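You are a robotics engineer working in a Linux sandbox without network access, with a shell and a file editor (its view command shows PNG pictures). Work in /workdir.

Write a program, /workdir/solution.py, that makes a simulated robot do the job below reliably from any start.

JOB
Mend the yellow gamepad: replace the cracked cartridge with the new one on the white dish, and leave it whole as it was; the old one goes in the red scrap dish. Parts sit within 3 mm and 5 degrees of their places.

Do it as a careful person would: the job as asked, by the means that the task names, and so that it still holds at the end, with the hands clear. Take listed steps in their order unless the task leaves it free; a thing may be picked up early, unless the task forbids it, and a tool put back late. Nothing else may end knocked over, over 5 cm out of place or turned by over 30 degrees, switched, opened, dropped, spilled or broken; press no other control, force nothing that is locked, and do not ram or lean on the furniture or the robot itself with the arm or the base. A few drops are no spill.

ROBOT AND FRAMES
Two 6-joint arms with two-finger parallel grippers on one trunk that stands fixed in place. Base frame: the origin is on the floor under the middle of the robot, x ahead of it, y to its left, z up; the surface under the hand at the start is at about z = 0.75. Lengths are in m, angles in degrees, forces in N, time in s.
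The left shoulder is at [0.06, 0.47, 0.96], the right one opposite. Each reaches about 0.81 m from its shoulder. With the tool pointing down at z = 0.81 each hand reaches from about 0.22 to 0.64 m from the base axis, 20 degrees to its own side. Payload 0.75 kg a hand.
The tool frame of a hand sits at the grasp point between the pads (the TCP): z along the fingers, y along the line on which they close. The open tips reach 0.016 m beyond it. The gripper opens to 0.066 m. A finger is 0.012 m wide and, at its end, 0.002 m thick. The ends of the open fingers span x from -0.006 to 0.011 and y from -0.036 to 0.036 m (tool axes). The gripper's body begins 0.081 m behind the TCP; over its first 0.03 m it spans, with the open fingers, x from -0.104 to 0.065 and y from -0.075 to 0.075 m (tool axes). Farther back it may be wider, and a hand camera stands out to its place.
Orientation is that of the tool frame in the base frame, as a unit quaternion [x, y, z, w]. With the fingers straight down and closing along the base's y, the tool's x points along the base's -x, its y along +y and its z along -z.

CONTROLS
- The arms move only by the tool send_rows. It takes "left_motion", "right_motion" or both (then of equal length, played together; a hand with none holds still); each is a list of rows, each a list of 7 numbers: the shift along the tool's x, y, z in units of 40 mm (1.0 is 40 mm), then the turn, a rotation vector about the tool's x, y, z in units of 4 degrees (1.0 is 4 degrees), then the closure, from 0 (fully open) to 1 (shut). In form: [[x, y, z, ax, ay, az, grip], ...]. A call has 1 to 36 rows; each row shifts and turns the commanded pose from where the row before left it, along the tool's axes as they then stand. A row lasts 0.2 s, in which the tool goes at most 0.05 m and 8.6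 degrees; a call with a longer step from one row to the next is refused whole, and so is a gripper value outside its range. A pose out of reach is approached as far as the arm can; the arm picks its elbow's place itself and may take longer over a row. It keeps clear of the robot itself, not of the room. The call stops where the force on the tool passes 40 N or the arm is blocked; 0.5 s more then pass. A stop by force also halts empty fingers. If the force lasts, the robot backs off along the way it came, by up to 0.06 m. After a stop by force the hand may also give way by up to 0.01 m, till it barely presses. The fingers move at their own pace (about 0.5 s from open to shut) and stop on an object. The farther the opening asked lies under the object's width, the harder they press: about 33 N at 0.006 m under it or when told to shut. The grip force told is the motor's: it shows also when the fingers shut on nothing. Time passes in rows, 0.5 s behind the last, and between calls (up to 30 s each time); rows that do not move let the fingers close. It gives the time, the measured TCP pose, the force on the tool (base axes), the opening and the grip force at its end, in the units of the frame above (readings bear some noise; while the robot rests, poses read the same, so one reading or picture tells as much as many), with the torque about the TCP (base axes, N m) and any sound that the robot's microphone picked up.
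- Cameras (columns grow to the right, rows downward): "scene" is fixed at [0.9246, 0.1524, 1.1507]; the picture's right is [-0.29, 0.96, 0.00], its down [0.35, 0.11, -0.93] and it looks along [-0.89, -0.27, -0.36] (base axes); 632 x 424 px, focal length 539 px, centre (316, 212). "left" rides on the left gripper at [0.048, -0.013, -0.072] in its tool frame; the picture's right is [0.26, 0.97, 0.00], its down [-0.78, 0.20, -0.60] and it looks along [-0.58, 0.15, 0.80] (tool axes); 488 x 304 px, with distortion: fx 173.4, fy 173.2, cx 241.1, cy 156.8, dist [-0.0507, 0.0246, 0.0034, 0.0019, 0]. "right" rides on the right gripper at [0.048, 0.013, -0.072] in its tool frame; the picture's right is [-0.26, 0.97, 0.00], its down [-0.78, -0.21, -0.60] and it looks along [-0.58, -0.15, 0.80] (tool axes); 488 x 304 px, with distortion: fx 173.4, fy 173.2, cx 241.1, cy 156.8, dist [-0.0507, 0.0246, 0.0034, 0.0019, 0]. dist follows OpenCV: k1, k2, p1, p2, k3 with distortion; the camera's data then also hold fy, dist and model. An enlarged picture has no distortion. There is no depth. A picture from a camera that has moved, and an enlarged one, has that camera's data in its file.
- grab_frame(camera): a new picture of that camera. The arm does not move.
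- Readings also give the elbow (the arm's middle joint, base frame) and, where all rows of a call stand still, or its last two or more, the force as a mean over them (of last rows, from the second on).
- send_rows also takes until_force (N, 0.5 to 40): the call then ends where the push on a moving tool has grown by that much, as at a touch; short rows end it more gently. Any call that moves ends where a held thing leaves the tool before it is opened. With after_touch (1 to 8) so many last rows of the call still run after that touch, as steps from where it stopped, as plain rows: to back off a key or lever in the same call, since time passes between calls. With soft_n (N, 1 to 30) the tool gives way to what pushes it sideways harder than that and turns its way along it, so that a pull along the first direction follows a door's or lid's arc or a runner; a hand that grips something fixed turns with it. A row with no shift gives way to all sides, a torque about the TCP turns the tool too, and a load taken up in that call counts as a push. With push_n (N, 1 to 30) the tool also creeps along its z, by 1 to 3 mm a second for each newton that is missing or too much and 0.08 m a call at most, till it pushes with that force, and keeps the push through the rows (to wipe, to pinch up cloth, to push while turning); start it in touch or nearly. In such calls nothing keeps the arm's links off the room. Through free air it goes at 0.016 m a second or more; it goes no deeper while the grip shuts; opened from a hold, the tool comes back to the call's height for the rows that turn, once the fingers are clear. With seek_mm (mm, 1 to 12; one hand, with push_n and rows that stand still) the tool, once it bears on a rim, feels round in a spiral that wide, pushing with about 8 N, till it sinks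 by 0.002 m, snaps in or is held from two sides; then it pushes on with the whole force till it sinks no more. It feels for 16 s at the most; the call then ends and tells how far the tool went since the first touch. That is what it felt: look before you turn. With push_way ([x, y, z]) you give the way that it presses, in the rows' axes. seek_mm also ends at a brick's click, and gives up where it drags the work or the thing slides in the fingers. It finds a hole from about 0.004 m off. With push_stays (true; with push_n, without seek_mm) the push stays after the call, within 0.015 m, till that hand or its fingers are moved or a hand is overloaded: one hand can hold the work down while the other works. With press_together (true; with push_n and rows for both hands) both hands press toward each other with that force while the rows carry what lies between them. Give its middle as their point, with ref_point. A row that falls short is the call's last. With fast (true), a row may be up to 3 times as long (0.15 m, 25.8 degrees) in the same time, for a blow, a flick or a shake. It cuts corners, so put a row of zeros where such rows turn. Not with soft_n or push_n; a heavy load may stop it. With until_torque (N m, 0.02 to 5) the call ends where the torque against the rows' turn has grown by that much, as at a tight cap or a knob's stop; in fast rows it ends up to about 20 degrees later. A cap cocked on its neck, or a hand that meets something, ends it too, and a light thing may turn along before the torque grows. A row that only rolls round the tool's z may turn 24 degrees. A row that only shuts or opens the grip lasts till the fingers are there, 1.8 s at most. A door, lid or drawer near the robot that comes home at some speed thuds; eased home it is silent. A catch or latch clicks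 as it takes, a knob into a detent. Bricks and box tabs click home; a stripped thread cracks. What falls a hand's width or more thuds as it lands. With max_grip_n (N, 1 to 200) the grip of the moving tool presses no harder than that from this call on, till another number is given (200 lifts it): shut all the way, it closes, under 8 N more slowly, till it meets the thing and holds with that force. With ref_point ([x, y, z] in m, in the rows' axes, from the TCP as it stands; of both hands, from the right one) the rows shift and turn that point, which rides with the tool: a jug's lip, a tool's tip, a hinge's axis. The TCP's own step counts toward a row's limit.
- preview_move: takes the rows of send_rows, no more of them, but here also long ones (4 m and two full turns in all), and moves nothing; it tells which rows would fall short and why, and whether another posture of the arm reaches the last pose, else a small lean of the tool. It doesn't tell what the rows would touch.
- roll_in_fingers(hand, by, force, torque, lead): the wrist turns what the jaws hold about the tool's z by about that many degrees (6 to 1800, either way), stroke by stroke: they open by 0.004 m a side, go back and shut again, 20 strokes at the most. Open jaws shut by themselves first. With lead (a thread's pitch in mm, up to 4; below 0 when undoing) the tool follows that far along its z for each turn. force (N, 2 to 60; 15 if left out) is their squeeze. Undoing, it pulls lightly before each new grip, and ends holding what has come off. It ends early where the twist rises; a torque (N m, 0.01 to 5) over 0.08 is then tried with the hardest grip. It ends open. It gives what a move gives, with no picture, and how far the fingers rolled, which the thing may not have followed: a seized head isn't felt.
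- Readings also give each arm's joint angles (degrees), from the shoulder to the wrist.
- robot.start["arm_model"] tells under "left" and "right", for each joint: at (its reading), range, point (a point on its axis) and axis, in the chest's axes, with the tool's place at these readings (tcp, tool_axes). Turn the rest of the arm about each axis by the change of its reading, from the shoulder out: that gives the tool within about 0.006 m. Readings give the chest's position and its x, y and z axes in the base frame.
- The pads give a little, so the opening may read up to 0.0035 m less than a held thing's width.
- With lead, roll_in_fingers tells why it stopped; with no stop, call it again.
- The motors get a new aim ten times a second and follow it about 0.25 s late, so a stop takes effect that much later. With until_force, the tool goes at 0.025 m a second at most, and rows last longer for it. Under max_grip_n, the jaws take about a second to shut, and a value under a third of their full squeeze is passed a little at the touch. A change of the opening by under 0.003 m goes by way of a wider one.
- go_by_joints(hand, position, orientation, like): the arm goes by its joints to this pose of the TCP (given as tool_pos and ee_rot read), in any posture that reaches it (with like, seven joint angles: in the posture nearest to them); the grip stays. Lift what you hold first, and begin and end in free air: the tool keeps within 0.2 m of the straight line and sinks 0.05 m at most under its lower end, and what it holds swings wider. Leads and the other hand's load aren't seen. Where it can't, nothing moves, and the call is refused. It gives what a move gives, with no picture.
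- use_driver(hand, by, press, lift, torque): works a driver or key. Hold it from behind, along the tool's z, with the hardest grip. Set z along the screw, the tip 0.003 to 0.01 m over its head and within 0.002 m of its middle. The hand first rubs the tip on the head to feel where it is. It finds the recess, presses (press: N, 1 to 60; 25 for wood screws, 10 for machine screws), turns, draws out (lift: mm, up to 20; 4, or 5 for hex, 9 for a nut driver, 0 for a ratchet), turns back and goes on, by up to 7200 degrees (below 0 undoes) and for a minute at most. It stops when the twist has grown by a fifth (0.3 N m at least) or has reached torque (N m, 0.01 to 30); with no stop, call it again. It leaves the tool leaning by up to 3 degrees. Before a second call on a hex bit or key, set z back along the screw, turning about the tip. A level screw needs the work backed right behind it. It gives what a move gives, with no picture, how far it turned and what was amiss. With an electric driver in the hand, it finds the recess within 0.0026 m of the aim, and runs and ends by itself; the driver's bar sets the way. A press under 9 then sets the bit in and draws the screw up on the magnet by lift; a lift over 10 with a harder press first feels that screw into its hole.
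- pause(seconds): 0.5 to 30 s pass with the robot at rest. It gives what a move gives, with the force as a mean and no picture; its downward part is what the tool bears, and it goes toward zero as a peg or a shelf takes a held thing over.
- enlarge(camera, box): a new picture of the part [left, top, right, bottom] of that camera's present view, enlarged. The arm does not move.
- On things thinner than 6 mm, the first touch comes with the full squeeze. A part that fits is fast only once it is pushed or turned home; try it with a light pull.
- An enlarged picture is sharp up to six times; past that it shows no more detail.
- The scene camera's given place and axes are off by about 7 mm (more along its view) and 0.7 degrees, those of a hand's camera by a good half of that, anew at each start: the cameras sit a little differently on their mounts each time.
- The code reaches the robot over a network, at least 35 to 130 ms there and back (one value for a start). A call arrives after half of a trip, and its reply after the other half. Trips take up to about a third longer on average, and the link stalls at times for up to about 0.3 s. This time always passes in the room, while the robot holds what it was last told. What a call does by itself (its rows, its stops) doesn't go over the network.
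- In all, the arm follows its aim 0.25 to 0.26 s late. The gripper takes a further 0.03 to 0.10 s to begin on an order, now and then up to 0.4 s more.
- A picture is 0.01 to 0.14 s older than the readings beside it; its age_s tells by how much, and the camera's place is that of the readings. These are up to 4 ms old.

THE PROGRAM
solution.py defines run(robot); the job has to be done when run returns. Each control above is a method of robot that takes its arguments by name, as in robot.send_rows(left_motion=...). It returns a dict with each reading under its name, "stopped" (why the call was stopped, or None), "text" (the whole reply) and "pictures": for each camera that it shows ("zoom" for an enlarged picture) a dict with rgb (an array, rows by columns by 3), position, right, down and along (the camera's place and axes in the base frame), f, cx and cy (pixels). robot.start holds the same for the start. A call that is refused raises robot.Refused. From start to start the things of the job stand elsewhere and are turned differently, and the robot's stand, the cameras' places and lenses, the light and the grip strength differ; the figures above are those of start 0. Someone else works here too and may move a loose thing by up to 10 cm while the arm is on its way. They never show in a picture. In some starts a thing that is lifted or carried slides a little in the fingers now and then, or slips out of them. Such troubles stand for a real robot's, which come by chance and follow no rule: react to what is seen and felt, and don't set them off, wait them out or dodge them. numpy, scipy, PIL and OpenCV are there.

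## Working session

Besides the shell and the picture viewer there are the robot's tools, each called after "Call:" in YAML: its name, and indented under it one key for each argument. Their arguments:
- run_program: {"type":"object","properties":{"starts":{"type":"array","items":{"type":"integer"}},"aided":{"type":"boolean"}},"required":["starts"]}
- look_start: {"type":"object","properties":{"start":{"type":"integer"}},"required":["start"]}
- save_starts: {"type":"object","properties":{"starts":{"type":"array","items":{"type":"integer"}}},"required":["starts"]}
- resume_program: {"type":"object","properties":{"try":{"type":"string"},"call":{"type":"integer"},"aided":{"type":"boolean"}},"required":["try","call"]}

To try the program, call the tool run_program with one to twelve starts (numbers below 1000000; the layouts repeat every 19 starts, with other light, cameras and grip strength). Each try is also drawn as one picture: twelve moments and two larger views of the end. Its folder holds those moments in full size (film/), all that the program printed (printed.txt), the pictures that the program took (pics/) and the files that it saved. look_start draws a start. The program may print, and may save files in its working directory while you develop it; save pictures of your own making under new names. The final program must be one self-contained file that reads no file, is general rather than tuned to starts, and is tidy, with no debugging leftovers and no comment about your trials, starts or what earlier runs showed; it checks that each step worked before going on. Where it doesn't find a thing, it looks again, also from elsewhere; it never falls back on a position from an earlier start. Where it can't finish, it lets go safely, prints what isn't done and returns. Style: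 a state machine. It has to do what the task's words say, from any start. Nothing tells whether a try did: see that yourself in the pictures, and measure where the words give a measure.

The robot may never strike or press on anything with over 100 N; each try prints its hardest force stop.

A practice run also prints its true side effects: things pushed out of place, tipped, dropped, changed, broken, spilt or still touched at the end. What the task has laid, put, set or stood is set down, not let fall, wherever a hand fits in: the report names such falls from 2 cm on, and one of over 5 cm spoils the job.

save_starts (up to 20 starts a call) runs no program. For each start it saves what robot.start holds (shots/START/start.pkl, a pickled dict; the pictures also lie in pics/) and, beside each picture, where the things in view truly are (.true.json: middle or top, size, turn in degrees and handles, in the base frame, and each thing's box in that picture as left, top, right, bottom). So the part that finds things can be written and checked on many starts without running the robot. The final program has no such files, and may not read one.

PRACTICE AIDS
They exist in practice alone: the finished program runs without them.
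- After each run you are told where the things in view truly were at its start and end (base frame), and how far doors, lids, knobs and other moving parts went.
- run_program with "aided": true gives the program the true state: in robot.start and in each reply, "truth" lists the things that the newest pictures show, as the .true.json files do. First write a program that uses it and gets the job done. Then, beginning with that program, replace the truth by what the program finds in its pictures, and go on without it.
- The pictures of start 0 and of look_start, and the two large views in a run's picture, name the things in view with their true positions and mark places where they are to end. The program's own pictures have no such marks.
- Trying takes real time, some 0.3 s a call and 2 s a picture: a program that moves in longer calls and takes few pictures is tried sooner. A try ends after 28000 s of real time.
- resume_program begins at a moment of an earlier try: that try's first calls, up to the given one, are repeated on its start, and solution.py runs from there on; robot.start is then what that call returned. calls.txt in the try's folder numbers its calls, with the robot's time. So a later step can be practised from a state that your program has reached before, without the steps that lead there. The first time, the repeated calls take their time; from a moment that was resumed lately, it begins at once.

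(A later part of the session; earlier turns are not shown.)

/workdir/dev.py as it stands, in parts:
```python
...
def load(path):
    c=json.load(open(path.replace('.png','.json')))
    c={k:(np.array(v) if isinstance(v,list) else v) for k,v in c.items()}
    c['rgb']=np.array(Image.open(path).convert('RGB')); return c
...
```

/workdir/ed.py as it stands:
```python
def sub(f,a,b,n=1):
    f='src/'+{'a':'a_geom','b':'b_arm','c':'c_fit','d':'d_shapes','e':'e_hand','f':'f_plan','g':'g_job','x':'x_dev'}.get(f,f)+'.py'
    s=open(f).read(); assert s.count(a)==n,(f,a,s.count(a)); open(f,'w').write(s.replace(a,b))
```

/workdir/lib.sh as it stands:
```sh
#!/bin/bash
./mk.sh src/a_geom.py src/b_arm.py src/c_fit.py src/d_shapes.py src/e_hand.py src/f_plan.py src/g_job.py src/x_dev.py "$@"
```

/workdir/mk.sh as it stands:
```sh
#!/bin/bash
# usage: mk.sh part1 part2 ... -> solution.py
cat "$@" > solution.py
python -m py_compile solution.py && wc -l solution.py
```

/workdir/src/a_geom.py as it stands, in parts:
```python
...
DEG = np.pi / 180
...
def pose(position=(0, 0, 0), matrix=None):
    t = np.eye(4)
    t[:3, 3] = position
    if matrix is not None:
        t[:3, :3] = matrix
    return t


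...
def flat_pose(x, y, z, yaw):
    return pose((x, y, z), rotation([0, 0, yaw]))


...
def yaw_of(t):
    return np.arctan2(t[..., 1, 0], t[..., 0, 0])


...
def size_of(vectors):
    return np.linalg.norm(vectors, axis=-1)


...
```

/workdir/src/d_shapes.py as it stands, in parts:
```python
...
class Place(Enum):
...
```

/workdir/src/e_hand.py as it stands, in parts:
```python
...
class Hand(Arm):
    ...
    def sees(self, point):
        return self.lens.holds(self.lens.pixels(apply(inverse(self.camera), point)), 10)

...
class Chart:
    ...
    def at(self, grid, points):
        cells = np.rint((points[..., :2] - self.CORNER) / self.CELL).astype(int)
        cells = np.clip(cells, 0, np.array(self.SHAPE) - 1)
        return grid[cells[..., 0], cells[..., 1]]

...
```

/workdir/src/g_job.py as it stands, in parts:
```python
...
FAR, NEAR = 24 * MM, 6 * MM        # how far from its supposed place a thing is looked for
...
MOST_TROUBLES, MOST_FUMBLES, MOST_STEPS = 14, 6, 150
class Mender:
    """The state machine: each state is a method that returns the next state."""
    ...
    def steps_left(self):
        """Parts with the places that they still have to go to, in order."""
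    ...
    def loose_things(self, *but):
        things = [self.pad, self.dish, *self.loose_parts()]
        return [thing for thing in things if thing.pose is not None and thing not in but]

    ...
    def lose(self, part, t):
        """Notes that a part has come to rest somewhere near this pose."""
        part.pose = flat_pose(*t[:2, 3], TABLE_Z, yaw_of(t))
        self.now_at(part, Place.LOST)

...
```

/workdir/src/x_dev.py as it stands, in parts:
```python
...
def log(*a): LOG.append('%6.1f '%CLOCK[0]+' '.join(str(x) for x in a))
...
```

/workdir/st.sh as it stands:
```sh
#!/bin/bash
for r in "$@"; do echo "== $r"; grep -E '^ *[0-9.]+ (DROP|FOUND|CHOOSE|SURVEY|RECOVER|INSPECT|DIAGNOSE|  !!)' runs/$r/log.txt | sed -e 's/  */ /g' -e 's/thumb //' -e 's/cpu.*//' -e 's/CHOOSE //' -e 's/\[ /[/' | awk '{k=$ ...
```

Call:
run_program:
  starts: [128,148,136,204,210,211]

```text
start 128: the program ran to its end; ended at 418 s after 338 calls; force stops 0; side effects: none; picture: runs/049_start128/film.png
truly, at the start (base frame, m): yellow gamepad middle [0.393, -0.034, 0.765], turned -89.0 degrees; cartridge middle [0.43, -0.213, 0.764], turned 143.0 degrees; stick cover middle [0.399, -0.034, 0.781], turned -89.0 degrees; thumb grip middle [0.398, -0.012, 0.796], turned -89.0 degrees; thumb grip middle [0.4, -0.056, 0.796], turned -89.0 degrees; red scrap dish top [0.515, 0.022, 0.754], turned -90.0 degrees; red scrap dish middle [0.515, 0.022, 0.758], turned -90.0 degrees; white dish middle [0.498, -0.138, 0.754], turned -90.0 degrees; service card middle [0.569, -0.175, 0.79], turned -90.0 degrees; kitchen scale tare button middle [0.624, -0.085, 0.769], slid to -0.0 (shut 0.0, open 0.002); cordless soldering iron middle [0.628, -0.283, 0.762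], turned -90.0 degrees; iron's power key middle [0.628, -0.284, 0.772], slid to -0.0 (shut 0.0, open 0.002); kitchen scale middle [0.71, -0.03, 0.759], turned -90.0 degrees
truly, at the end (base frame, m): yellow gamepad middle [0.391, -0.036, 0.765], turned -87.0 degrees; cartridge middle [0.397, -0.058, 0.783], turned -177.0 degrees; stick cover middle [0.396, -0.035, 0.781], turned -87.0 degrees; thumb grip middle [0.395, -0.014, 0.796], turned -86.0 degrees; thumb grip middle [0.397, -0.057, 0.796], turned -88.0 degrees; cracked cartridge middle [0.515, 0.021, 0.768], turned -75.0 degrees; red scrap dish top [0.515, 0.022, 0.754], turned -90.0 degrees; service card middle [0.569, -0.175, 0.79], turned -90.0 degrees; white dish middle [0.498, -0.138, 0.754], turned -90.0 degrees; iron's power key middle [0.628, -0.284, 0.772], slid to -0.0 (shut 0.0, open 0.002); cordless soldering iron middle [0.628, -0.283, 0.762], turned -90.0 degrees; soldering tray middle [0.665, -0.29, 0.757], turned -90.0 degrees; red scrap dish middle [0.515, 0.022, 0.758], turned -90.0 degrees; kitchen scale tare button middle [0.624, -0.085, 0.769], slid to -0.0 (shut 0.0, open 0.002)
truly, parts that move: kitchen scale tare button slides from 0 (shut) to 2 (open) mm: -0 at the start, -0 to -0 on the way, -0 at the end; iron's power key slides from 0 (shut) to 2 (open) mm: -0 at the start, -0 to -0 on the way, -0 at the end
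t 418.1 cpu 33 fits 134

start 148: the program ran to its end; ended at 404 s after 348 calls; force stops 0; side effects: none; picture: runs/049_start148/film.png
truly, at the start (base frame, m): yellow gamepad middle [0.277, 0.034, 0.765], turned -113.0 degrees; cartridge middle [0.445, 0.041, 0.764], turned 55.0 degrees; stick cover middle [0.282, 0.032, 0.781], turned -113.0 degrees; thumb grip middle [0.291, 0.053, 0.796], turned -113.0 degrees; thumb grip middle [0.274, 0.012, 0.796], turned -113.0 degrees; red scrap dish top [0.415, 0.122, 0.754], turned -90.0 degrees; white dish middle [0.398, -0.038, 0.754], turned -90.0 degrees; service card middle [0.469, -0.075, 0.79], turned -90.0 degrees; kitchen scale tare button middle [0.524, 0.015, 0.769], slid to -0.0 (shut 0.0, open 0.002); red scrap dish middle [0.415, 0.122, 0.758], turned -90.0 degrees; cordless soldering iron middle [0.528, -0.183, 0.762], turned -90.0 degrees; iron's power key middle [0.528, -0.184, 0.772], slid to -0.0 (shut 0.0, open 0.002); soldering tray middle [0.565, -0.19, 0.757], turned -90.0 degrees; kitchen scale middle [0.61, 0.07, 0.759], turned -90.0 degrees; green circuit board middle [0.592, -0.24, 0.756], turned -90.0 degrees; solder reel middle [0.679, -0.128, 0.762], turned -130.0 degrees
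truly, at the end (base frame, m): yellow gamepad middle [0.275, 0.038, 0.765], turned -111.0 degrees; cartridge middle [0.288, 0.057, 0.783], turned -111.0 degrees; stick cover middle [0.28, 0.036, 0.781], turned -112.0 degrees; thumb grip middle [0.288, 0.057, 0.796], turned -112.0 degrees; thumb grip middle [0.272, 0.016, 0.796], turned -112.0 degrees; cracked cartridge middle [0.416, 0.119, 0.768], turned -120.0 degrees; red scrap dish top [0.415, 0.122, 0.754], turned -90.0 degrees; iron's power key middle [0.528, -0.184, 0.772], slid to -0.0 (shut 0.0, open 0.002); red scrap dish middle [0.415, 0.122, 0.758], turned -90.0 degrees; cordless soldering iron middle [0.528, -0.183, 0.762], turned -90.0 degrees; green circuit board middle [0.592, -0.24, 0.756], turned -90.0 degrees; soldering tray middle [0.565, -0.19, 0.757], turned -90.0 degrees; service card middle [0.469, -0.075, 0.79], turned -90.0 degrees; white dish middle [0.398, -0.038, 0.754], turned -90.0 degrees; thumb stick middle [0.526, -0.62, 0.782], turned to -0.0 degrees (shut 0.0, open 20.0); kitchen scale tare button middle [0.524, 0.015, 0.769], slid to -0.0 (shut 0.0, open 0.002)
truly, parts that move: kitchen scale tare button slides from 0 (shut) to 2 (open) mm: -0 at the start, -0 to -0 on the way, -0 at the end; iron's power key slides from 0 (shut) to 2 (open) mm: -0 at the start, -0 to -0 on the way, -0 at the end; thumb stick turns from 0 (shut) to 20 (open) degrees: -0 at the start, -0 to -0 on the way, -0 at the end
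t 404.0 cpu 32 fits 136

start 136: the program ran to its end; ended at 451 s after 365 calls; force stops 0; side effects: none; picture: runs/049_start136/film.png
truly, at the start (base frame, m): yellow gamepad middle [0.328, -0.185, 0.765], turned -92.0 degrees; cartridge middle [0.44, -0.024, 0.764], turned -166.0 degrees; stick cover middle [0.333, -0.185, 0.781], turned -92.0 degrees; thumb grip middle [0.334, -0.163, 0.796], turned -92.0 degrees; thumb grip middle [0.333, -0.207, 0.796], turned -92.0 degrees; red scrap dish top [0.323, -0.026, 0.754], turned -81.0 degrees; red scrap dish middle [0.323, -0.026, 0.758], turned -81.0 degrees; iron's power key middle [0.578, -0.334, 0.772], slid to -0.0 (shut 0.0, open 0.002); service card middle [0.519, -0.225, 0.79], turned -90.0 degrees; cordless soldering iron middle [0.578, -0.333, 0.762], turned -90.0 degrees; white dish middle [0.448, -0.188, 0.754], turned -90.0 degrees; soldering tray middle [0.615, -0.34, 0.757], turned -90.0 degrees; green circuit board middle [0.642, -0.39, 0.756], turned -90.0 degrees; kitchen scale tare button middle [0.574, -0.135, 0.769], slid to -0.0 (shut 0.0, open 0.002); blue circuit board middle [0.735, -0.36, 0.753], turned -90.0 degrees; kitchen scale middle [0.66, -0.08, 0.759], turned -90.0 degrees
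truly, at the end (base frame, m): yellow gamepad middle [0.324, -0.188, 0.765], turned -92.0 degrees; cartridge middle [0.329, -0.21, 0.783], turned 178.0 degrees; stick cover middle [0.33, -0.188, 0.781], turned -91.0 degrees; thumb grip middle [0.33, -0.166, 0.796], turned -92.0 degrees; thumb grip middle [0.329, -0.21, 0.796], turned -91.0 degrees; cracked cartridge middle [0.324, -0.024, 0.768], turned -96.0 degrees; red scrap dish top [0.323, -0.026, 0.754], turned -81.0 degrees; service card middle [0.519, -0.225, 0.79], turned -90.0 degrees; white dish middle [0.448, -0.188, 0.754], turned -90.0 degrees; soldering tray middle [0.615, -0.34, 0.757], turned -90.0 degrees; kitchen scale tare button middle [0.574, -0.135, 0.769], slid to -0.0 (shut 0.0, open 0.002); green circuit board middle [0.642, -0.39, 0.756], turned -90.0 degrees; red scrap dish middle [0.323, -0.026, 0.758], turned -81.0 degrees
truly, parts that move: iron's power key slides from 0 (shut) to 2 (open) mm: -0 at the start, -0 to -0 on the way, -0 at the end; kitchen scale tare button slides from 0 (shut) to 2 (open) mm: -0 at the start, -0 to -0 on the way, -0 at the end
t 451.1 cpu 35 fits 147

start 204: the program ran to its end; ended at 464 s after 364 calls; force stops 0; side effects: none; picture: runs/049_start204/film.png
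truly, at the start (base frame, m): yellow gamepad middle [0.393, -0.034, 0.765], turned -89.0 degrees; cartridge middle [0.43, -0.213, 0.764], turned 143.0 degrees; stick cover middle [0.399, -0.034, 0.781], turned -89.0 degrees; thumb grip middle [0.398, -0.012, 0.796], turned -89.0 degrees; thumb grip middle [0.4, -0.056, 0.796], turned -89.0 degrees; red scrap dish top [0.515, 0.022, 0.754], turned -90.0 degrees; white dish middle [0.498, -0.138, 0.754], turned -90.0 degrees; service card middle [0.569, -0.175, 0.79], turned -90.0 degrees; red scrap dish middle [0.515, 0.022, 0.758], turned -90.0 degrees; kitchen scale tare button middle [0.624, -0.085, 0.769], slid to -0.0 (shut 0.0, open 0.002); cordless soldering iron middle [0.628, -0.283, 0.762], turned -90.0 degrees; iron's power key middle [0.628, -0.284, 0.772], slid to -0.0 (shut 0.0, open 0.002); soldering tray middle [0.665, -0.29, 0.757], turned -90.0 degrees
truly, at the end (base frame, m): yellow gamepad middle [0.388, -0.037, 0.765], turned -88.0 degrees; cartridge middle [0.394, -0.059, 0.783], turned -178.0 degrees; stick cover middle [0.394, -0.037, 0.781], turned -89.0 degrees; thumb grip middle [0.393, -0.015, 0.796], turned -87.0 degrees; thumb grip middle [0.394, -0.059, 0.796], turned -88.0 degrees; cracked cartridge middle [0.516, 0.021, 0.768], turned -75.0 degrees; red scrap dish top [0.515, 0.022, 0.754], turned -90.0 degrees; service card middle [0.569, -0.175, 0.79], turned -90.0 degrees; white dish middle [0.498, -0.138, 0.754], turned -90.0 degrees; iron's power key middle [0.628, -0.284, 0.772], slid to -0.0 (shut 0.0, open 0.002); cordless soldering iron middle [0.628, -0.283, 0.762], turned -90.0 degrees; soldering tray middle [0.665, -0.29, 0.757], turned -90.0 degrees; green circuit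 board middle [0.692, -0.34, 0.756], turned -90.0 degrees; red scrap dish middle [0.515, 0.022, 0.758], turned -90.0 degrees; kitchen scale tare button middle [0.624, -0.085, 0.769], slid to -0.0 (shut 0.0, open 0.002)
truly, parts that move: kitchen scale tare button slides from 0 (shut) to 2 (open) mm: -0 at the start, -0 to -0 on the way, -0 at the end; iron's power key slides from 0 (shut) to 2 (open) mm: -0 at the start, -0 to -0 on the way, -0 at the end
t 464.1 cpu 34 fits 142

start 210: the program ran to its end; ended at 494 s after 356 calls; force stops 0; side effects: none; picture: runs/049_start210/film.png
truly, at the start (base frame, m): yellow gamepad middle [0.397, 0.104, 0.765], turned -74.0 degrees; cartridge middle [0.368, -0.033, 0.764], turned -79.0 degrees; stick cover middle [0.402, 0.106, 0.781], turned -74.0 degrees; thumb grip middle [0.396, 0.127, 0.796], turned -74.0 degrees; thumb grip middle [0.408, 0.085, 0.796], turned -74.0 degrees; red scrap dish top [0.515, 0.122, 0.754], turned -90.0 degrees; white dish middle [0.498, -0.038, 0.754], turned -90.0 degrees; service card middle [0.569, -0.075, 0.79], turned -90.0 degrees; red scrap dish middle [0.515, 0.122, 0.758], turned -90.0 degrees; kitchen scale tare button middle [0.624, 0.015, 0.769], slid to -0.0 (shut 0.0, open 0.002); cordless soldering iron middle [0.628, -0.183, 0.762], turned -90.0 degrees; soldering tray middle [0.665, -0.19, 0.757], turned -90.0 degrees
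truly, at the end (base frame, m): yellow gamepad middle [0.393, 0.108, 0.765], turned -76.0 degrees; cartridge middle [0.404, 0.088, 0.783], turned -76.0 degrees; stick cover middle [0.399, 0.11, 0.781], turned -77.0 degrees; thumb grip middle [0.394, 0.131, 0.796], turned -74.0 degrees; thumb grip middle [0.404, 0.088, 0.796], turned -76.0 degrees; cracked cartridge middle [0.517, 0.12, 0.768], turned -75.0 degrees; red scrap dish top [0.515, 0.122, 0.754], turned -90.0 degrees; red scrap dish middle [0.515, 0.122, 0.758], turned -90.0 degrees; iron's power key middle [0.628, -0.184, 0.772], slid to -0.0 (shut 0.0, open 0.002); service card middle [0.569, -0.075, 0.79], turned -90.0 degrees; cordless soldering iron middle [0.628, -0.183, 0.762], turned -90.0 degrees; white dish middle [0.498, -0.038, 0.754], turned -90.0 degrees; soldering tray middle [0.665, -0.19, 0.757], turned -90.0 degrees; green circuit board middle [0.692, -0.24, 0.756], turned -90.0 degrees
truly, parts that move: kitchen scale tare button slides from 0 (shut) to 2 (open) mm: -0 at the start, -0 to -0 on the way, -0 at the end; iron's power key slides from 0 (shut) to 2 (open) mm: -0 at the start, -0 to -0 on the way, -0 at the end; curing drawer slides from 0 (shut) to 92 (open) mm: 0 at the start, 0 to 0 on the way, 0 at the end
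t 493.8 cpu 36 fits 152

start 211: the program ran to its end; ended at 456 s after 356 calls; force stops 0; side effects: none; picture: runs/049_start211/film.png
truly, at the start (base frame, m): yellow gamepad middle [0.275, 0.025, 0.765], turned -99.0 degrees; cartridge middle [0.328, -0.105, 0.764], turned -32.0 degrees; stick cover middle [0.28, 0.024, 0.781], turned -99.0 degrees; thumb grip middle [0.284, 0.046, 0.796], turned -99.0 degrees; thumb grip middle [0.277, 0.003, 0.796], turned -99.0 degrees; red scrap dish top [0.404, 0.079, 0.754], turned -18.0 degrees; service card middle [0.469, -0.075, 0.79], turned -90.0 degrees; white dish middle [0.398, -0.038, 0.754], turned -90.0 degrees; red scrap dish middle [0.404, 0.079, 0.758], turned -18.0 degrees; iron's power key middle [0.528, -0.184, 0.772], slid to -0.0 (shut 0.0, open 0.002); cordless soldering iron middle [0.528, -0.183, 0.762], turned -90.0 degrees; kitchen scale tare button middle [0.524, 0.015, 0.769], slid to -0.0 (shut 0.0, open 0.002); soldering tray middle [0.565, -0.19, 0.757], turned -90.0 degrees; kitchen scale middle [0.61, 0.07, 0.759], turned -90.0 degrees; green circuit board middle [0.592, -0.24, 0.756], turned -90.0 degrees
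truly, at the end (base frame, m): yellow gamepad middle [0.269, 0.023, 0.765], turned -99.0 degrees; stick cover middle [0.274, 0.022, 0.781], turned -99.0 degrees; thumb grip middle [0.278, 0.043, 0.796], turned -100.0 degrees; thumb grip middle [0.271, 0.0, 0.796], turned -99.0 degrees; cracked cartridge middle [0.405, 0.077, 0.768], turned -93.0 degrees; red scrap dish top [0.404, 0.079, 0.754], turned -18.0 degrees; cordless soldering iron middle [0.528, -0.183, 0.762], turned -90.0 degrees; red scrap dish middle [0.404, 0.079, 0.758], turned -18.0 degrees; green circuit board middle [0.592, -0.24, 0.756], turned -90.0 degrees; soldering tray middle [0.565, -0.19, 0.757], turned -90.0 degrees; service card middle [0.469, -0.075, 0.79], turned -90.0 degrees; white dish middle [0.398, -0.038, 0.754], turned -90.0 degrees; thumb stick middle [0.526, -0.62, 0.782], turned to -0.0 degrees (shut 0.0, open 20.0); kitchen scale tare button middle [0.524, 0.015, 0.769], slid to -0.0 (shut 0.0, open 0.002); thumb stick middle [0.587, -0.589, 0.783], turned to -0.0 degrees (shut 0.0, open 20.0); kitchen scale middle [0.61, 0.07, 0.759], turned -90.0 degrees
truly, parts that move: iron's power key slides from 0 (shut) to 2 (open) mm: -0 at the start, -0 to -0 on the way, -0 at the end; kitchen scale tare button slides from 0 (shut) to 2 (open) mm: -0 at the start, -0 to -0 on the way, -0 at the end; thumb stick turns from 0 (shut) to 20 (open) degrees: -0 at the start, -0 to -0 on the way, -0 at the end; thumb stick turns from 0 (shut) to 20 (open) degrees: -0 at the start, -0 to -0 on the way, -0 at the end; thumb stick turns from 0 (shut) to 20 (open) degrees: -0 at the start, -0 to -0 on the way, -0 at the end
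t 455.9 cpu 33 fits 133
```

```bash
cd /workdir && for r in runs/049_*; do echo "== $r"; grep -E '!!|ZONE True|likely' $r/log.txt | awk '$1>45' | cut -c1-150 | head -8; done; echo; for r in runs/03[678]_* runs/04[0-4]_*; do n=$(grep -c '!!' $r/log.txt); [ $n -gt 0 ] && echo $r $(grep -B3 '!!' $r/log.txt | grep -E '!!|likely' | cut -c1-70 | tr -s ' ' | head -4); done
```

```text
== runs/049_start128
== runs/049_start136
== runs/049_start148
== runs/049_start204
== runs/049_start210
== runs/049_start211

runs/036_start104 200.7 !! Trouble the cover does not come off 290.1 !! Trouble the cover does not come off 394.4 !! Trouble the cover does not come off 505.0 !! Trouble the cover does not come off
runs/037_start125 274.4 likely new cartridge [array([498., 10., 0.]), array([633 274.4 !! Moved
runs/037_start128 368.5 likely thumb grip [array([ 295., -293., 0.])] 368.5 likely thumb grip [] 368.5 !! Trouble the thumb grip is not in sight
runs/038_start136 314.4 !! Trouble the cover is not in sight
runs/038_start137 311.7 !! Moved
runs/038_start148 160.8 !! Trouble something is in the right hand's way 482.2 likely thumb grip [array([395., 42., 0.]), array([227., 482.2 !! Moved
runs/040_start136 355.2 likely thumb grip [array([ 380., -123., 0.])] 355.2 !! Trouble the thumb grip is not in sight 444.8 !! Trouble the thumb grip is nowhere to be seen 517.5 !! Trouble the thumb grip is nowhere to be seen
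runs/042_start136 480.0 !! Trouble the thumb grip is nowhere to be seen 582.6 !! Trouble the thumb grip is nowhere to be seen 686.8 !! Trouble the thumb grip is nowhere to be seen 793.5 !! Trouble the thumb grip is nowhere to be seengrep: runs/036_start106/log.txt: No such file or directory
bash: [: -gt: unary operator expected
grep: runs/036_start108/log.txt: No such file or directory
bash: [: -gt: unary operator expected
grep: runs/036_start109/log.txt: No such file or directory
bash: [: -gt: unary operator expected
grep: runs/036_start111/log.txt: No such file or directory
bash: [: -gt: unary operator expected
grep: runs/036_start112/log.txt: No such file or directory
bash: [: -gt: unary operator expected
```

```bash
cd /workdir && cat > src/y_move.py <<'E'

# dev only: displace the believed pose of the thing that is next needed
RNG=None; SHIFTS=[]; MOST_TROUBLES=10; MOST_STEPS=130
_choose=Mender.choose
def choose(self):
    global RNG
    if RNG is None: RNG=np.random.default_rng(int(abs(self.robot.start['left_tool_pos'][0])*1e5+abs(self.robot.start['right_tool_pos'][1])*1e8))
    steps=self.steps_left()
    if steps:
        part,place=steps[0]
        thing={Place.PAD:self.pad,Place.DISH:self.dish}.get(place) if part.place is Place.HAND else self.pad if part.place is Place.PAD else part
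        key=(id(part),place,part.place)
        if thing is not None and key not in SHIFTS and not thing.astray:
            SHIFTS.append(key)
            if RNG.random()<(0.2 if thing is self.pad else 0.8):
                room=self.chart.room(self.loose_things(thing))
                for _ in range(200):
                    a=RNG.random()*2*np.pi; d=RNG.uniform(0.015,0.1); t=flat_pose(*(thing.pose[:2,3]+d*np.array([np.cos(a),np.sin(a)])),thing.pose[2,3],yaw_of(thing.pose)+RNG.uniform(-20,20)*DEG)
                    if self.chart.at(room,t[:3,3])>0.015 or d<0.03: break
                log('DROP shift',thing.name,(t-thing.pose)[:2,3]*1000); print('shift',thing.name,'%.0f'%CLOCK[0],(t-thing.pose)[:2,3]*1000)
                thing.pose=t
    return _choose(self)
Mender.choose=choose
_nf=Mender.note_found
def nf(self,hand,thing,seen):
    a=thing.place is Place.LOST; _nf(self,hand,thing,seen)
    if a: log('FOUND',thing.name,thing.place.name,seen[:3,3]*1000,'tilt %.0f'%(np.arccos(seen[2,2])/DEG))
Mender.note_found=nf
E
./lib.sh src/y_move.py
```

```text
1855 solution.py
```

Call:
run_program:
  starts: [212,213,214,215,216]

```text
start 212: the program ran to its end; ended at 450 s after 365 calls; force stops 0; side effects: none; picture: runs/050_start212/film.png
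truly, at the start (base frame, m): yellow gamepad middle [0.328, -0.185, 0.765], turned -92.0 degrees; cartridge middle [0.44, -0.024, 0.764], turned -166.0 degrees; stick cover middle [0.333, -0.185, 0.781], turned -92.0 degrees; thumb grip middle [0.334, -0.163, 0.796], turned -92.0 degrees; thumb grip middle [0.333, -0.207, 0.796], turned -92.0 degrees; red scrap dish top [0.323, -0.026, 0.754], turned -81.0 degrees; red scrap dish middle [0.323, -0.026, 0.758], turned -81.0 degrees; white dish middle [0.448, -0.188, 0.754], turned -90.0 degrees; cordless soldering iron middle [0.578, -0.333, 0.762], turned -90.0 degrees; service card middle [0.519, -0.225, 0.79], turned -90.0 degrees; soldering tray middle [0.615, -0.34, 0.757], turned -90.0 degrees; green circuit board middle [0.642, -0.39, 0.756], turned -90.0 degrees; kitchen scale middle [0.66, -0.08, 0.759], turned -90.0 degrees
truly, at the end (base frame, m): yellow gamepad middle [0.321, -0.183, 0.765], turned -93.0 degrees; cartridge middle [0.325, -0.206, 0.783], turned 177.0 degrees; stick cover middle [0.326, -0.183, 0.781], turned -92.0 degrees; thumb grip middle [0.327, -0.161, 0.796], turned -110.0 degrees; thumb grip middle [0.325, -0.205, 0.796], turned -92.0 degrees; cracked cartridge middle [0.324, -0.025, 0.768], turned -96.0 degrees; red scrap dish top [0.323, -0.026, 0.754], turned -81.0 degrees; service card middle [0.519, -0.225, 0.79], turned -90.0 degrees; white dish middle [0.448, -0.188, 0.754], turned -90.0 degrees; kitchen scale tare button middle [0.574, -0.135, 0.769], slid to -0.0 (shut 0.0, open 0.002); soldering tray middle [0.615, -0.34, 0.757], turned -90.0 degrees; red scrap dish middle [0.323, -0.026, 0.758], turned -81.0 degrees; green circuit board middle [0.642, -0.39, 0.756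], turned -90.0 degrees
truly, parts that move: kitchen scale tare button slides from 0 (shut) to 2 (open) mm: -0 at the start, -0 to -0 on the way, -0 at the end; curing drawer slides from 0 (shut) to 92 (open) mm: 0 at the start, 0 to 0 on the way, 0 at the end; iron's power key slides from 0 (shut) to 2 (open) mm: -0 at the start, -0 to -0 on the way, -0 at the end
shift gamepad 31 [ 10.1 -20. ]
shift gamepad 209 [ 58.  -21.2]
shift new cartridge 261 [ -5.7 -18.2]
shift thumb grip 357 [-1.3 54. ]
shift thumb grip 406 [23.7 -4.8]
t 450.4 cpu 34 fits 167

start 213: the program ran to its end; ended at 561 s after 441 calls; force stops 0; side effects: none; picture: runs/050_start213/film.png
truly, at the start (base frame, m): yellow gamepad middle [0.393, -0.079, 0.765], turned -81.0 degrees; cartridge middle [0.56, -0.048, 0.764], turned -70.0 degrees; stick cover middle [0.399, -0.078, 0.781], turned -81.0 degrees; thumb grip middle [0.395, -0.056, 0.796], turned -81.0 degrees; thumb grip middle [0.402, -0.1, 0.796], turned -81.0 degrees; red scrap dish top [0.515, 0.022, 0.754], turned -90.0 degrees; red scrap dish middle [0.515, 0.022, 0.758], turned -90.0 degrees; white dish middle [0.498, -0.138, 0.754], turned -90.0 degrees; service card middle [0.569, -0.175, 0.79], turned -90.0 degrees; kitchen scale tare button middle [0.624, -0.085, 0.769], slid to -0.0 (shut 0.0, open 0.002); cordless soldering iron middle [0.628, -0.283, 0.762], turned -90.0 degrees
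truly, at the end (base frame, m): yellow gamepad middle [0.389, -0.083, 0.765], turned -82.0 degrees; stick cover middle [0.394, -0.083, 0.781], turned -81.0 degrees; thumb grip middle [0.391, -0.061, 0.796], turned -70.0 degrees; thumb grip middle [0.397, -0.104, 0.796], turned -80.0 degrees; cracked cartridge middle [0.517, 0.017, 0.768], turned -76.0 degrees; red scrap dish top [0.515, 0.022, 0.754], turned -90.0 degrees; service card middle [0.569, -0.175, 0.79], turned -90.0 degrees; white dish middle [0.498, -0.138, 0.754], turned -90.0 degrees; cordless soldering iron middle [0.628, -0.283, 0.762], turned -90.0 degrees; soldering tray middle [0.665, -0.29, 0.757], turned -90.0 degrees; kitchen scale tare button middle [0.624, -0.085, 0.769], slid to -0.0 (shut 0.0, open 0.002); red scrap dish middle [0.515, 0.022, 0.758], turned -90.0 degrees
truly, parts that move: kitchen scale tare button slides from 0 (shut) to 2 (open) mm: -0 at the start, -0 to -0 on the way, -0 at the end; iron's power key slides from 0 (shut) to 2 (open) mm: -0 at the start, -0 to -0 on the way, -0 at the end
shift gamepad 95 [81.8 31.2]
shift gamepad 166 [ 19. -18.]
shift new cartridge 280 [-15.6 -12.2]
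shift gamepad 400 [-16.6  11.4]
shift thumb grip 505 [ 42.7 -12.5]
t 560.8 cpu 38 fits 175

start 214: the program ran to its end; ended at 455 s after 365 calls; force stops 0; side effects: none; picture: runs/050_start214/film.png
truly, at the start (base frame, m): yellow gamepad middle [0.336, 0.045, 0.765], turned -103.0 degrees; cartridge middle [0.484, -0.013, 0.764], turned 128.0 degrees; stick cover middle [0.342, 0.044, 0.781], turned -103.0 degrees; thumb grip middle [0.347, 0.066, 0.796], turned -103.0 degrees; thumb grip middle [0.337, 0.023, 0.796], turned -103.0 degrees; red scrap dish top [0.465, 0.072, 0.754], turned -90.0 degrees; red scrap dish middle [0.465, 0.072, 0.758], turned -90.0 degrees; white dish middle [0.448, -0.088, 0.754], turned -90.0 degrees; service card middle [0.519, -0.125, 0.79], turned -90.0 degrees; kitchen scale tare button middle [0.574, -0.035, 0.769], slid to -0.0 (shut 0.0, open 0.002); kitchen scale middle [0.66, 0.02, 0.759], turned -90.0 degrees; cordless soldering iron middle [0.578, -0.233, 0.762], turned -90.0 degrees
truly, at the end (base frame, m): yellow gamepad middle [0.33, 0.033, 0.765], turned -103.0 degrees; cartridge middle [0.331, 0.011, 0.783], turned 167.0 degrees; stick cover middle [0.336, 0.032, 0.781], turned -103.0 degrees; thumb grip middle [0.341, 0.054, 0.796], turned -99.0 degrees; thumb grip middle [0.331, 0.011, 0.796], turned -87.0 degrees; cracked cartridge middle [0.466, 0.069, 0.768], turned -90.0 degrees; red scrap dish top [0.465, 0.072, 0.754], turned -90.0 degrees; service card middle [0.519, -0.125, 0.79], turned -90.0 degrees; cordless soldering iron middle [0.578, -0.233, 0.762], turned -90.0 degrees; red scrap dish middle [0.465, 0.072, 0.758], turned -90.0 degrees; white dish middle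 [0.448, -0.088, 0.754], turned -90.0 degrees; soldering tray middle [0.615, -0.24, 0.757], turned -90.0 degrees
truly, parts that move: kitchen scale tare button slides from 0 (shut) to 2 (open) mm: -0 at the start, -0 to -0 on the way, -0 at the end; iron's power key slides from 0 (shut) to 2 (open) mm: -0 at the start, -0 to -0 on the way, -0 at the end; curing drawer slides from 0 (shut) to 92 (open) mm: 0 at the start, 0 to 0 on the way, 0 at the end
shift gamepad 160 [ 74.2 -35.2]
shift scrap dish 254 [-8.7 13.7]
shift cover 341 [ 50.1 -36.4]
shift thumb grip 380 [23.1 17.1]
shift thumb grip 410 [ 20.  -11.2]
t 454.5 cpu 33 fits 145

start 215: the program ran to its end; ended at 585 s after 457 calls; force stops 0; side effects: none; picture: runs/050_start215/film.png
truly, at the start (base frame, m): yellow gamepad middle [0.335, -0.169, 0.765], turned -100.0 degrees; cartridge middle [0.337, 0.02, 0.764], turned 151.0 degrees; stick cover middle [0.341, -0.17, 0.781], turned -100.0 degrees; thumb grip middle [0.345, -0.149, 0.796], turned -100.0 degrees; thumb grip middle [0.337, -0.192, 0.796], turned -100.0 degrees; red scrap dish top [0.433, -0.02, 0.754], turned 15.0 degrees; red scrap dish middle [0.433, -0.02, 0.758], turned 15.0 degrees; white dish middle [0.448, -0.138, 0.754], turned -90.0 degrees; iron's power key middle [0.578, -0.284, 0.772], slid to -0.0 (shut 0.0, open 0.002); kitchen scale tare button middle [0.574, -0.085, 0.769], slid to -0.0 (shut 0.0, open 0.002); cordless soldering iron middle [0.578, -0.283, 0.762], turned -90.0 degrees; service card middle [0.519, -0.175, 0.79], turned -90.0 degrees; soldering tray middle [0.615, -0.29, 0.757], turned -90.0 degrees; green circuit board middle [0.642, -0.34, 0.756], turned -90.0 degrees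; kitchen scale middle [0.66, -0.03, 0.759], turned -90.0 degrees; blue circuit board middle [0.735, -0.31, 0.753], turned -90.0 degrees
truly, at the end (base frame, m): yellow gamepad middle [0.331, -0.172, 0.765], turned -98.0 degrees; cartridge middle [0.339, -0.151, 0.783], turned -98.0 degrees; cartridge middle [0.334, -0.194, 0.783], turned 172.0 degrees; stick cover middle [0.337, -0.172, 0.781], turned -98.0 degrees; thumb grip middle [0.333, -0.194, 0.796], turned -101.0 degrees; thumb grip middle [0.34, -0.151, 0.796], turned -99.0 degrees; cracked cartridge middle [0.439, -0.025, 0.768], turned -104.0 degrees; red scrap dish top [0.433, -0.02, 0.754], turned 15.0 degrees; service card middle [0.519, -0.175, 0.79], turned -90.0 degrees; iron's power key middle [0.578, -0.284, 0.772], slid to -0.0 (shut 0.0, open 0.002); white dish middle [0.448, -0.138, 0.754], turned -90.0 degrees; cordless soldering iron middle [0.578, -0.283, 0.762], turned -90.0 degrees; soldering tray middle [0.615, -0.29, 0.757], turned -90.0 degrees; kitchen scale tare button middle [0.574, -0.085, 0.769], slid to -0.0 (shut 0.0, open 0.002); red scrap dish middle [0.433, -0.02, 0.758], turned 15.0 degrees
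truly, parts that move: iron's power key slides from 0 (shut) to 2 (open) mm: -0 at the start, -0 to -0 on the way, -0 at the end; kitchen scale tare button slides from 0 (shut) to 2 (open) mm: -0 at the start, -0 to -0 on the way, -0 at the end; curing drawer slides from 0 (shut) to 92 (open) mm: 0 at the start, 0 to 0 on the way, 0 at the end
shift gamepad 169 [60.  77.2]
shift scrap dish 268 [-45.3  43.9]
shift new cartridge 296 [47.3 29.9]
shift cover 354 [ 76.4 -43.1]
Trouble in TAKE: the cover is not in sight
shift thumb grip 438 [ 47.2 -57.5]
Trouble in TAKE: the thumb grip is not in sight
shift thumb grip 528 [47.4 24. ]
t 584.7 cpu 72 fits 501

start 216: the program ran to its end; ended at 629 s after 499 calls; force stops 0; side effects: none; picture: runs/050_start216/film.png
truly, at the start (base frame, m): yellow gamepad middle [0.376, -0.094, 0.765], turned -74.0 degrees; cartridge middle [0.421, -0.29, 0.764], turned 18.0 degrees; stick cover middle [0.381, -0.092, 0.781], turned -74.0 degrees; thumb grip middle [0.375, -0.071, 0.796], turned -74.0 degrees; thumb grip middle [0.387, -0.113, 0.796], turned -74.0 degrees; red scrap dish top [0.516, -0.089, 0.754], turned 75.0 degrees; service card middle [0.569, -0.225, 0.79], turned -90.0 degrees; white dish middle [0.498, -0.188, 0.754], turned -90.0 degrees; iron's power key middle [0.628, -0.334, 0.772], slid to -0.0 (shut 0.0, open 0.002); cordless soldering iron middle [0.628, -0.333, 0.762], turned -90.0 degrees; soldering tray middle [0.665, -0.34, 0.757], turned -90.0 degrees; red scrap dish middle [0.516, -0.089, 0.758], turned 75.0 degrees; kitchen scale tare button middle [0.624, -0.135, 0.769], slid to -0.0 (shut 0.0, open 0.002); green circuit board middle [0.692, -0.39, 0.756], turned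 -90.0 degrees
truly, at the end (base frame, m): yellow gamepad middle [0.366, -0.094, 0.765], turned -73.0 degrees; cartridge middle [0.364, -0.071, 0.783], turned -73.0 degrees; stick cover middle [0.371, -0.092, 0.781], turned -72.0 degrees; thumb grip middle [0.364, -0.071, 0.796], turned -88.0 degrees; thumb grip middle [0.377, -0.113, 0.796], turned -57.0 degrees; cracked cartridge middle [0.514, -0.083, 0.768], turned 15.0 degrees; red scrap dish top [0.516, -0.089, 0.754], turned 75.0 degrees; white dish middle [0.498, -0.188, 0.754], turned -90.0 degrees; service card middle [0.569, -0.225, 0.79], turned -90.0 degrees; iron's power key middle [0.628, -0.334, 0.772], slid to -0.0 (shut 0.0, open 0.002); cordless soldering iron middle [0.628, -0.333, 0.762], turned -90.0 degrees; red scrap dish middle [0.516, -0.089, 0.758], turned 75.0 degrees; kitchen scale tare button middle [0.624, -0.135, 0.769], slid to -0.0 (shut 0.0, open 0.002); soldering tray middle [0.665, -0.34, 0.757], turned -90.0 degrees; green circuit board middle [0.692, -0.39, 0.756], turned -90.0 degrees
truly, parts that move: iron's power key slides from 0 (shut) to 2 (open) mm: -0 at the start, -0 to -0 on the way, -0 at the end; kitchen scale tare button slides from 0 (shut) to 2 (open) mm: -0 at the start, -0 to -0 on the way, -0 at the end
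shift gamepad 35 [20.2  1.5]
shift gamepad 102 [ -3.2 -19.7]
shift gamepad 164 [-17.   -2.5]
shift gamepad 224 [16.5  1.1]
shift scrap dish 256 [63.8 58.9]
shift cracked cartridge 274 [  5.1 -34.3]
shift new cartridge 330 [-40.8 -15.8]
shift cover 373 [-34.8  18.4]
shift thumb grip 423 [19.5 17.5]
shift thumb grip 452 [-46.7 -24.5]
Trouble in TAKE: the thumb grip is not in sight
shift gamepad 537 [79.2 19.5]
Trouble in SEAT: the gamepad is not in sight
t 628.5 cpu 84 fits 436
```

```bash
cd /workdir && cp -r src old/src_050 && ./mk.sh src/[a-g]_*.py && N=70 ./st.sh 050_start215 050_start216 | cut -c1-110
```

```text
1751 solution.py
== 050_start215
 0.0 SURVEY 
 42.0 grip TABLE right turn 180 lean 20 to [350. -310. 750.] -99 helper 
 169.3 DROP shift gamepad [60. 77.2]
 169.3 cover TABLE right turn 180 lean 28 to [430. -270. 750.] -96 helper 
 174.4 !! Moved 
 174.4 cover TABLE right turn 180 lean 20 to [430. -270. 750.] -98 helper 
 234.3 DIAGNOSE cracked cartridge right
 244.6 cracked cartridge DISH right turn 180 lean 20 to [434.3 -18.1 754. ] -105 
 268.2 DROP shift scrap dish [-45.3 43.9]
 268.2 cracked cartridge DISH right turn -179 lean 20 to [389. 25.8 754. ] -101 
 272.7 !! Moved 
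 272.7 cracked cartridge DISH right turn -179 lean 20 to [443.7 -27.4 754. ] -104 
 295.6 DROP shift new cartridge [47.3 29.9]
 295.6 new cartridge PAD right turn -90 lean -14 to [338.4 -193.9 769.5] -8 
 306.3 FOUND new cartridge TABLE [341.7 11.6 755.3] tilt 0
 306.3 !! Moved 
 306.3 new cartridge PAD right turn -90 lean 10 to [338.4 -193.9 769.5] 81 
 353.7 DROP shift cover [76.4 -43.1]
 353.7 cover PAD right turn 0 lean 0 to [341.8 -172.2 776.5] -98 
 359.7 !! Trouble the cover is not in sight
 359.7 RECOVER cover right
 370.1 SURVEY cover right
 382.7 FOUND grip TABLE [348.8 -352. 750.3] tilt 0
 382.7 FOUND cover TABLE [428.8 -249.5 750.9] tilt 1
 403.8 cover PAD right turn 180 lean 20 to [340.8 -165. 776.5] -98 
 438.3 DROP shift grip [47.2 -57.5]
 438.3 grip PAD right turn 29 lean 20 to [337.5 -186.8 787.5] -98 
 450.2 !! Trouble the grip is not in sight
 450.2 RECOVER grip right
 459.8 SURVEY grip right
 473.1 FOUND grip TABLE [348.2 -354.9 751.2] tilt 1
 492.5 grip PAD right turn -60 lean 19 to [337.4 -188.9 787.5] -97 
 527.5 DROP shift grip [47.4 24. ]
 527.5 grip PAD right turn -135 lean 20 to [343.5 -145.3 787.5] -97 
 533.0 FOUND grip TABLE [354.4 -305. 748.4] tilt 2
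 533.0 !! Moved 
 533.0 grip PAD right turn -150 lean 20 to [343.5 -145.3 787.5] -97 
 565.4 INSPECT grip right
== 050_start216
 0.0 SURVEY 
 35.3 DROP shift gamepad [20.2 1.5]
 41.9 grip TABLE right turn 180 lean 20 to [350. -230. 750.] -54 helper 
 46.0 !! Moved 
 46.0 grip TABLE right turn 180 lean 20 to [350. -230. 750.] -73 helper 
 102.3 DROP shift gamepad [-3.2 -19.7]
 102.3 grip TABLE right turn 180 lean 28 to [350. -290. 750.] -57 helper 
 106.4 !! Moved 
 106.4 grip TABLE right turn 180 lean 35 to [410. -210. 750.] -103 helper 
 164.2 DROP shift gamepad [-17. -2.5]
 164.2 cover TABLE right turn 180 lean 20 to [370. -390. 750.] -88 helper 
 168.1 !! Moved 
 168.1 cover TABLE right turn 180 lean 20 to [370. -370. 750.] -73 helper 
 224.3 DROP shift gamepad [16.5 1.1]
 224.3 DIAGNOSE cracked cartridge right
 229.4 !! Moved 
 229.4 DIAGNOSE cracked cartridge right
 233.6 cracked cartridge DISH right turn 0 lean 20 to [514.1 -87.7 754. ] 0 
 255.6 DROP shift scrap dish [63.8 58.9]
 255.6 cracked cartridge TABLE right turn 0 lean 19 to [450. -10. 750.] 17 
 273.8 DROP shift cracked cartridge [5.1 -34.3]
 273.8 cracked cartridge DISH right turn 0 lean 28 to [577.9 -28.8 754. ] 28 
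 276.8 FOUND cracked cartridge TABLE [449. -6.9 750.5] tilt 2
 276.8 !! Moved 
 276.8 cracked cartridge DISH right turn 0 lean 28 to [577.9 -28.8 754. ] 28 
 310.7 !! Moved 
 310.7 cracked cartridge DISH right turn 0 lean 28 to [516.3 -89.4 754. ] 13 
 330.0 DROP shift new cartridge [-40.8 -15.8]
 330.0 new cartridge PAD right turn -90 lean 20 to [384. -111.2 769.5] 16 
 334.5 FOUND new cartridge TABLE [421.3 -293.1 748.5] tilt 2
 334.5 !! Moved 
 334.5 new cartridge PAD right turn 180 lean 0 to [384. -111.2 769.5] 16 
 372.7 DROP shift cover [-34.8 18.4]
 372.7 cover PAD right turn 180 lean 20 to [377.7 -90.2 776.5] -73 
 378.3 FOUND cover TABLE [366.3 -374.9 745. ] tilt 3
 378.3 !! Moved 
 378.3 cover PAD right turn 180 lean 20 to [377.7 -90.2 776.5] -73 
 422.6 DROP shift grip [19.5 17.5]
 422.6 grip PAD right turn 149 lean 9 to [384. -111.2 787.5] -73 
 452.0 DROP shift grip [-46.7 -24.5]
 452.0 grip PAD right turn 180 lean 20 to [371.4 -69.1 787.5] -73 
 456.2 !! Trouble the grip is not in sight
 456.2 RECOVER grip right
 470.1 SURVEY grip right
 483.9 FOUND grip TABLE [510.6 -267.4 750.8] tilt 1
 513.4 grip PAD right turn 74 lean 34 to [363.8 -68.9 787.5] -74 
 536.6 DROP shift gamepad [79.2 19.5]
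 536.6 grip PAD right turn 75 lean 37 to [448.9 -48.6 787.5] -89 
 541.3 !! Trouble the gamepad is not in sight
 541.3 RECOVER grip right
 546.7 SURVEY grip right
 586.3 grip PAD right turn 75 lean 37 to [369.8 -70. 787.5] -72 
 609.3 INSPECT grip right
```

```bash
cd /workdir && python - <<'E'
from ed import sub
sub('g','''        if hand.sees(thing.pose[:3, 3]) and all(size_of((t - thing.pose)[:2, 3]) > FAR / 2 for t in poses):
            poses.append(thing.pose)
''','''        last = thing.pose
        if last is not None and hand.sees(last[:3, 3]) and all(size_of((t - last)[:2, 3]) > FAR / 2 for t in poses):
            poses.append(last)
''')
sub('g','''            if part.pose is not None:
                self.lose(part, part.pose)
''','''            if part.pose is not None and self.dish.pose is not None:
                self.lose(part, part.pose)
''')
E
sed -n '/    def guesses/,/    def draw_chart/p' src/g_job.py; sed -n '/    def survey/,/    def choose/p' src/g_job.py
cat > src/y_blind.py <<'E'

# dev only: one thing is never found
_search=Mender.search; MOST_FUMBLES=2
def search(self,hand,thing,view):
    k=int(abs(self.robot.start['left_tool_pos'][0])*1e4)
    if not hasattr(self,'blind'): self.blind=[self.dish,self.new,self.pad][BLIND.get(k,k%3)]; print('blind to',self.blind.name)
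    r=_search(self,hand,thing,view)
    return None if thing is self.blind else r
BLIND={}
Mender.search=search
E
python - <<'E'
import pickle,glob
for f in sorted(glob.glob('/workdir/shots/*/start.pkl'))[:19]:
    s=pickle.load(open(f,'rb')); print(f.split('/')[-2],int(abs(s['left_tool_pos'][0])*1e4)%3,end='; ')
E
./lib.sh src/y_blind.py
```

```text
    def guesses(self, hand, thing, view):
        """The poses at which to look for a thing; a lost part may also lie in the dish or on the gamepad."""
        chart, lost = self.chart, thing.place is Place.LOST
        odds = np.float32(chart.places[..., 0] < 0.7)
        if thing.pose is not None:
            way = size_of(chart.places - thing.pose[:2, 3]) / (0.2 + 0.04 * self.fumbles)
            odds *= (way < 1) * (1 - 0.4 * way)
        for known in self.loose_things(thing) if thing in self.parts else []:
            if known.place is not Place.LOST and (known in self.parts or not lost):
                odds *= chart.footprint(known, 4 * MM if lost else 10 * MM) == 0
        shot = view, hand.camera, hand.bodies(), thing
        if not lost:
            return chart.likely_poses(*shot, odds, TABLE_Z)
        on_pad = chart.footprint(self.pad)
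        poses = chart.likely_poses(*shot, odds * (1 - on_pad), TABLE_Z)
        last = thing.pose
        if last is not None and hand.sees(last[:3, 3]) and all(size_of((t - last)[:2, 3]) > FAR / 2 for t in poses):
            poses.append(last)
        poses += chart.likely_poses(*shot, odds * on_pad, TABLE_Z + PAD_TOP * MM)
        return poses + [raised(self.pad.pose @ thing.seat, thing.rim / 2)]

    def is_twin(self, hand, thing, t):
        """Whether what was seen at a pose lies in one line of sight with another part that looks the same."""
        eye = hand.camera[:3, 3]
        twins = [part for part in self.parts if part is not thing and part.colour == thing.colour]
        spots = [apply(self.pose_of(part), part.middle) for part in twins if part.place not in (Place.HAND, Place.LOST)]
        return any(size_of(np.cross(unit(apply(t, thing.middle) - eye), spot - eye)) < 18 * MM for spot in spots)

    def search(self, hand, thing, view):
        """Looks for a thing in a wide picture, then closely at the likeliest places; its pose, or None."""
        lost = thing.place is Place.LOST
        best, merit = None, 0.75 if lost else 0
        for guess in self.guesses(hand, thing, view):
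            if thing.pose is not None:
                turn = wrapped(yaw_of(guess) - yaw_of(thing.pose), thing.period) if thing.period else 0
                guess = flat_pose(*guess[:3, 3], yaw_of(thing.pose) + turn)
            close = hand.close_up(apply(guess, thing.middle), thing.span + 2 * FAR)
            turns = {2 * np.pi: [0, -12, 12], 0: [0]}.get(thing.period, [0, -15, 15, -30, 30, 45])
            starts = [guess @ flat_pose(0, 0, 0, turn * DEG) for turn in turns]
            for start in starts + (thing.tipped_poses(guess) if lost else []):
                fit = self.fit_thing(hand, thing, close, start, FAR)
                doubt = 0.05 * is_tipped(start)
                if fit and fit.share - doubt > merit:
                    best, merit = fit.pose, fit.share - doubt
                if merit > 0.8 and not lost:
                    break
            if merit > (0.9 if lost else 0):
                break
        return best

    def draw_chart(self, shots, correction):
    def survey(self):
        """Looks over the table with both hands, till both have seen the gamepad and all loose things are found."""
        for part in self.loose_parts():
            if part.pose is not None and self.dish.pose is not None:
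                self.lose(part, part.pose)
        self.dress_pad()
        missing = [self.dish, *self.loose_parts()]
        shots, tips, eyes = [], [], set()
        self.withdraw_both()
        for hand in self.hands:
            hand.forget()
        for viewpoint in VIEWPOINTS:
            for hand in self.hands:
                self.go_to(hand, viewpoint)
                if hand.mount_error > 0.2 * MM and not hand.part:
                    hand.calibrate()
            for hand in [hand for hand in self.hands if hand.mount_error < 0.6 * MM]:
                view = hand.picture()
                seen = self.search(hand, self.pad, view)
                if seen is not None:
                    if not eyes:
                        self.pad.pose = hand.levelled(seen, ON_TABLE)
                    hand.anchor(seen, self.pad.pose)
                    shots.append((view, hand.camera, hand.bodies()))
                    tips.append((hand.pose[:3, 3], hand.reading[:3, 3]))
                    eyes.add(hand)
                for thing in list(missing) if hand in eyes else []:
                    seen = self.search(hand, thing, view)
                    if seen is not None:
                        self.note_found(hand, thing, seen)
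                        missing.remove(thing)
            ready = all(hand in eyes and hand.mount_error < 0.3 * MM for hand in self.hands)
            if ready and len(shots) > 2 and not missing:
                self.draw_chart(shots, flat_match(*zip(*tips)))
                return State.CHOOSE
        for part in self.parts:
            if eyes and part in missing and self.dish not in missing:
                self.now_at(part, Place.LOST)
        raise Trouble("the %s is nowhere to be seen" % (missing[0] if eyes and missing else self.pad).name)

    def choose(self):
0 1; 1 2; 10 2; 11 2; 12 1; 13 2; 14 2; 15 0; 16 1; 17 1; 18 2; 2 2; 3 0; 4 2; 5 1; 6 2; 7 2; 8 1; 9 1; 1838 solution.py
```

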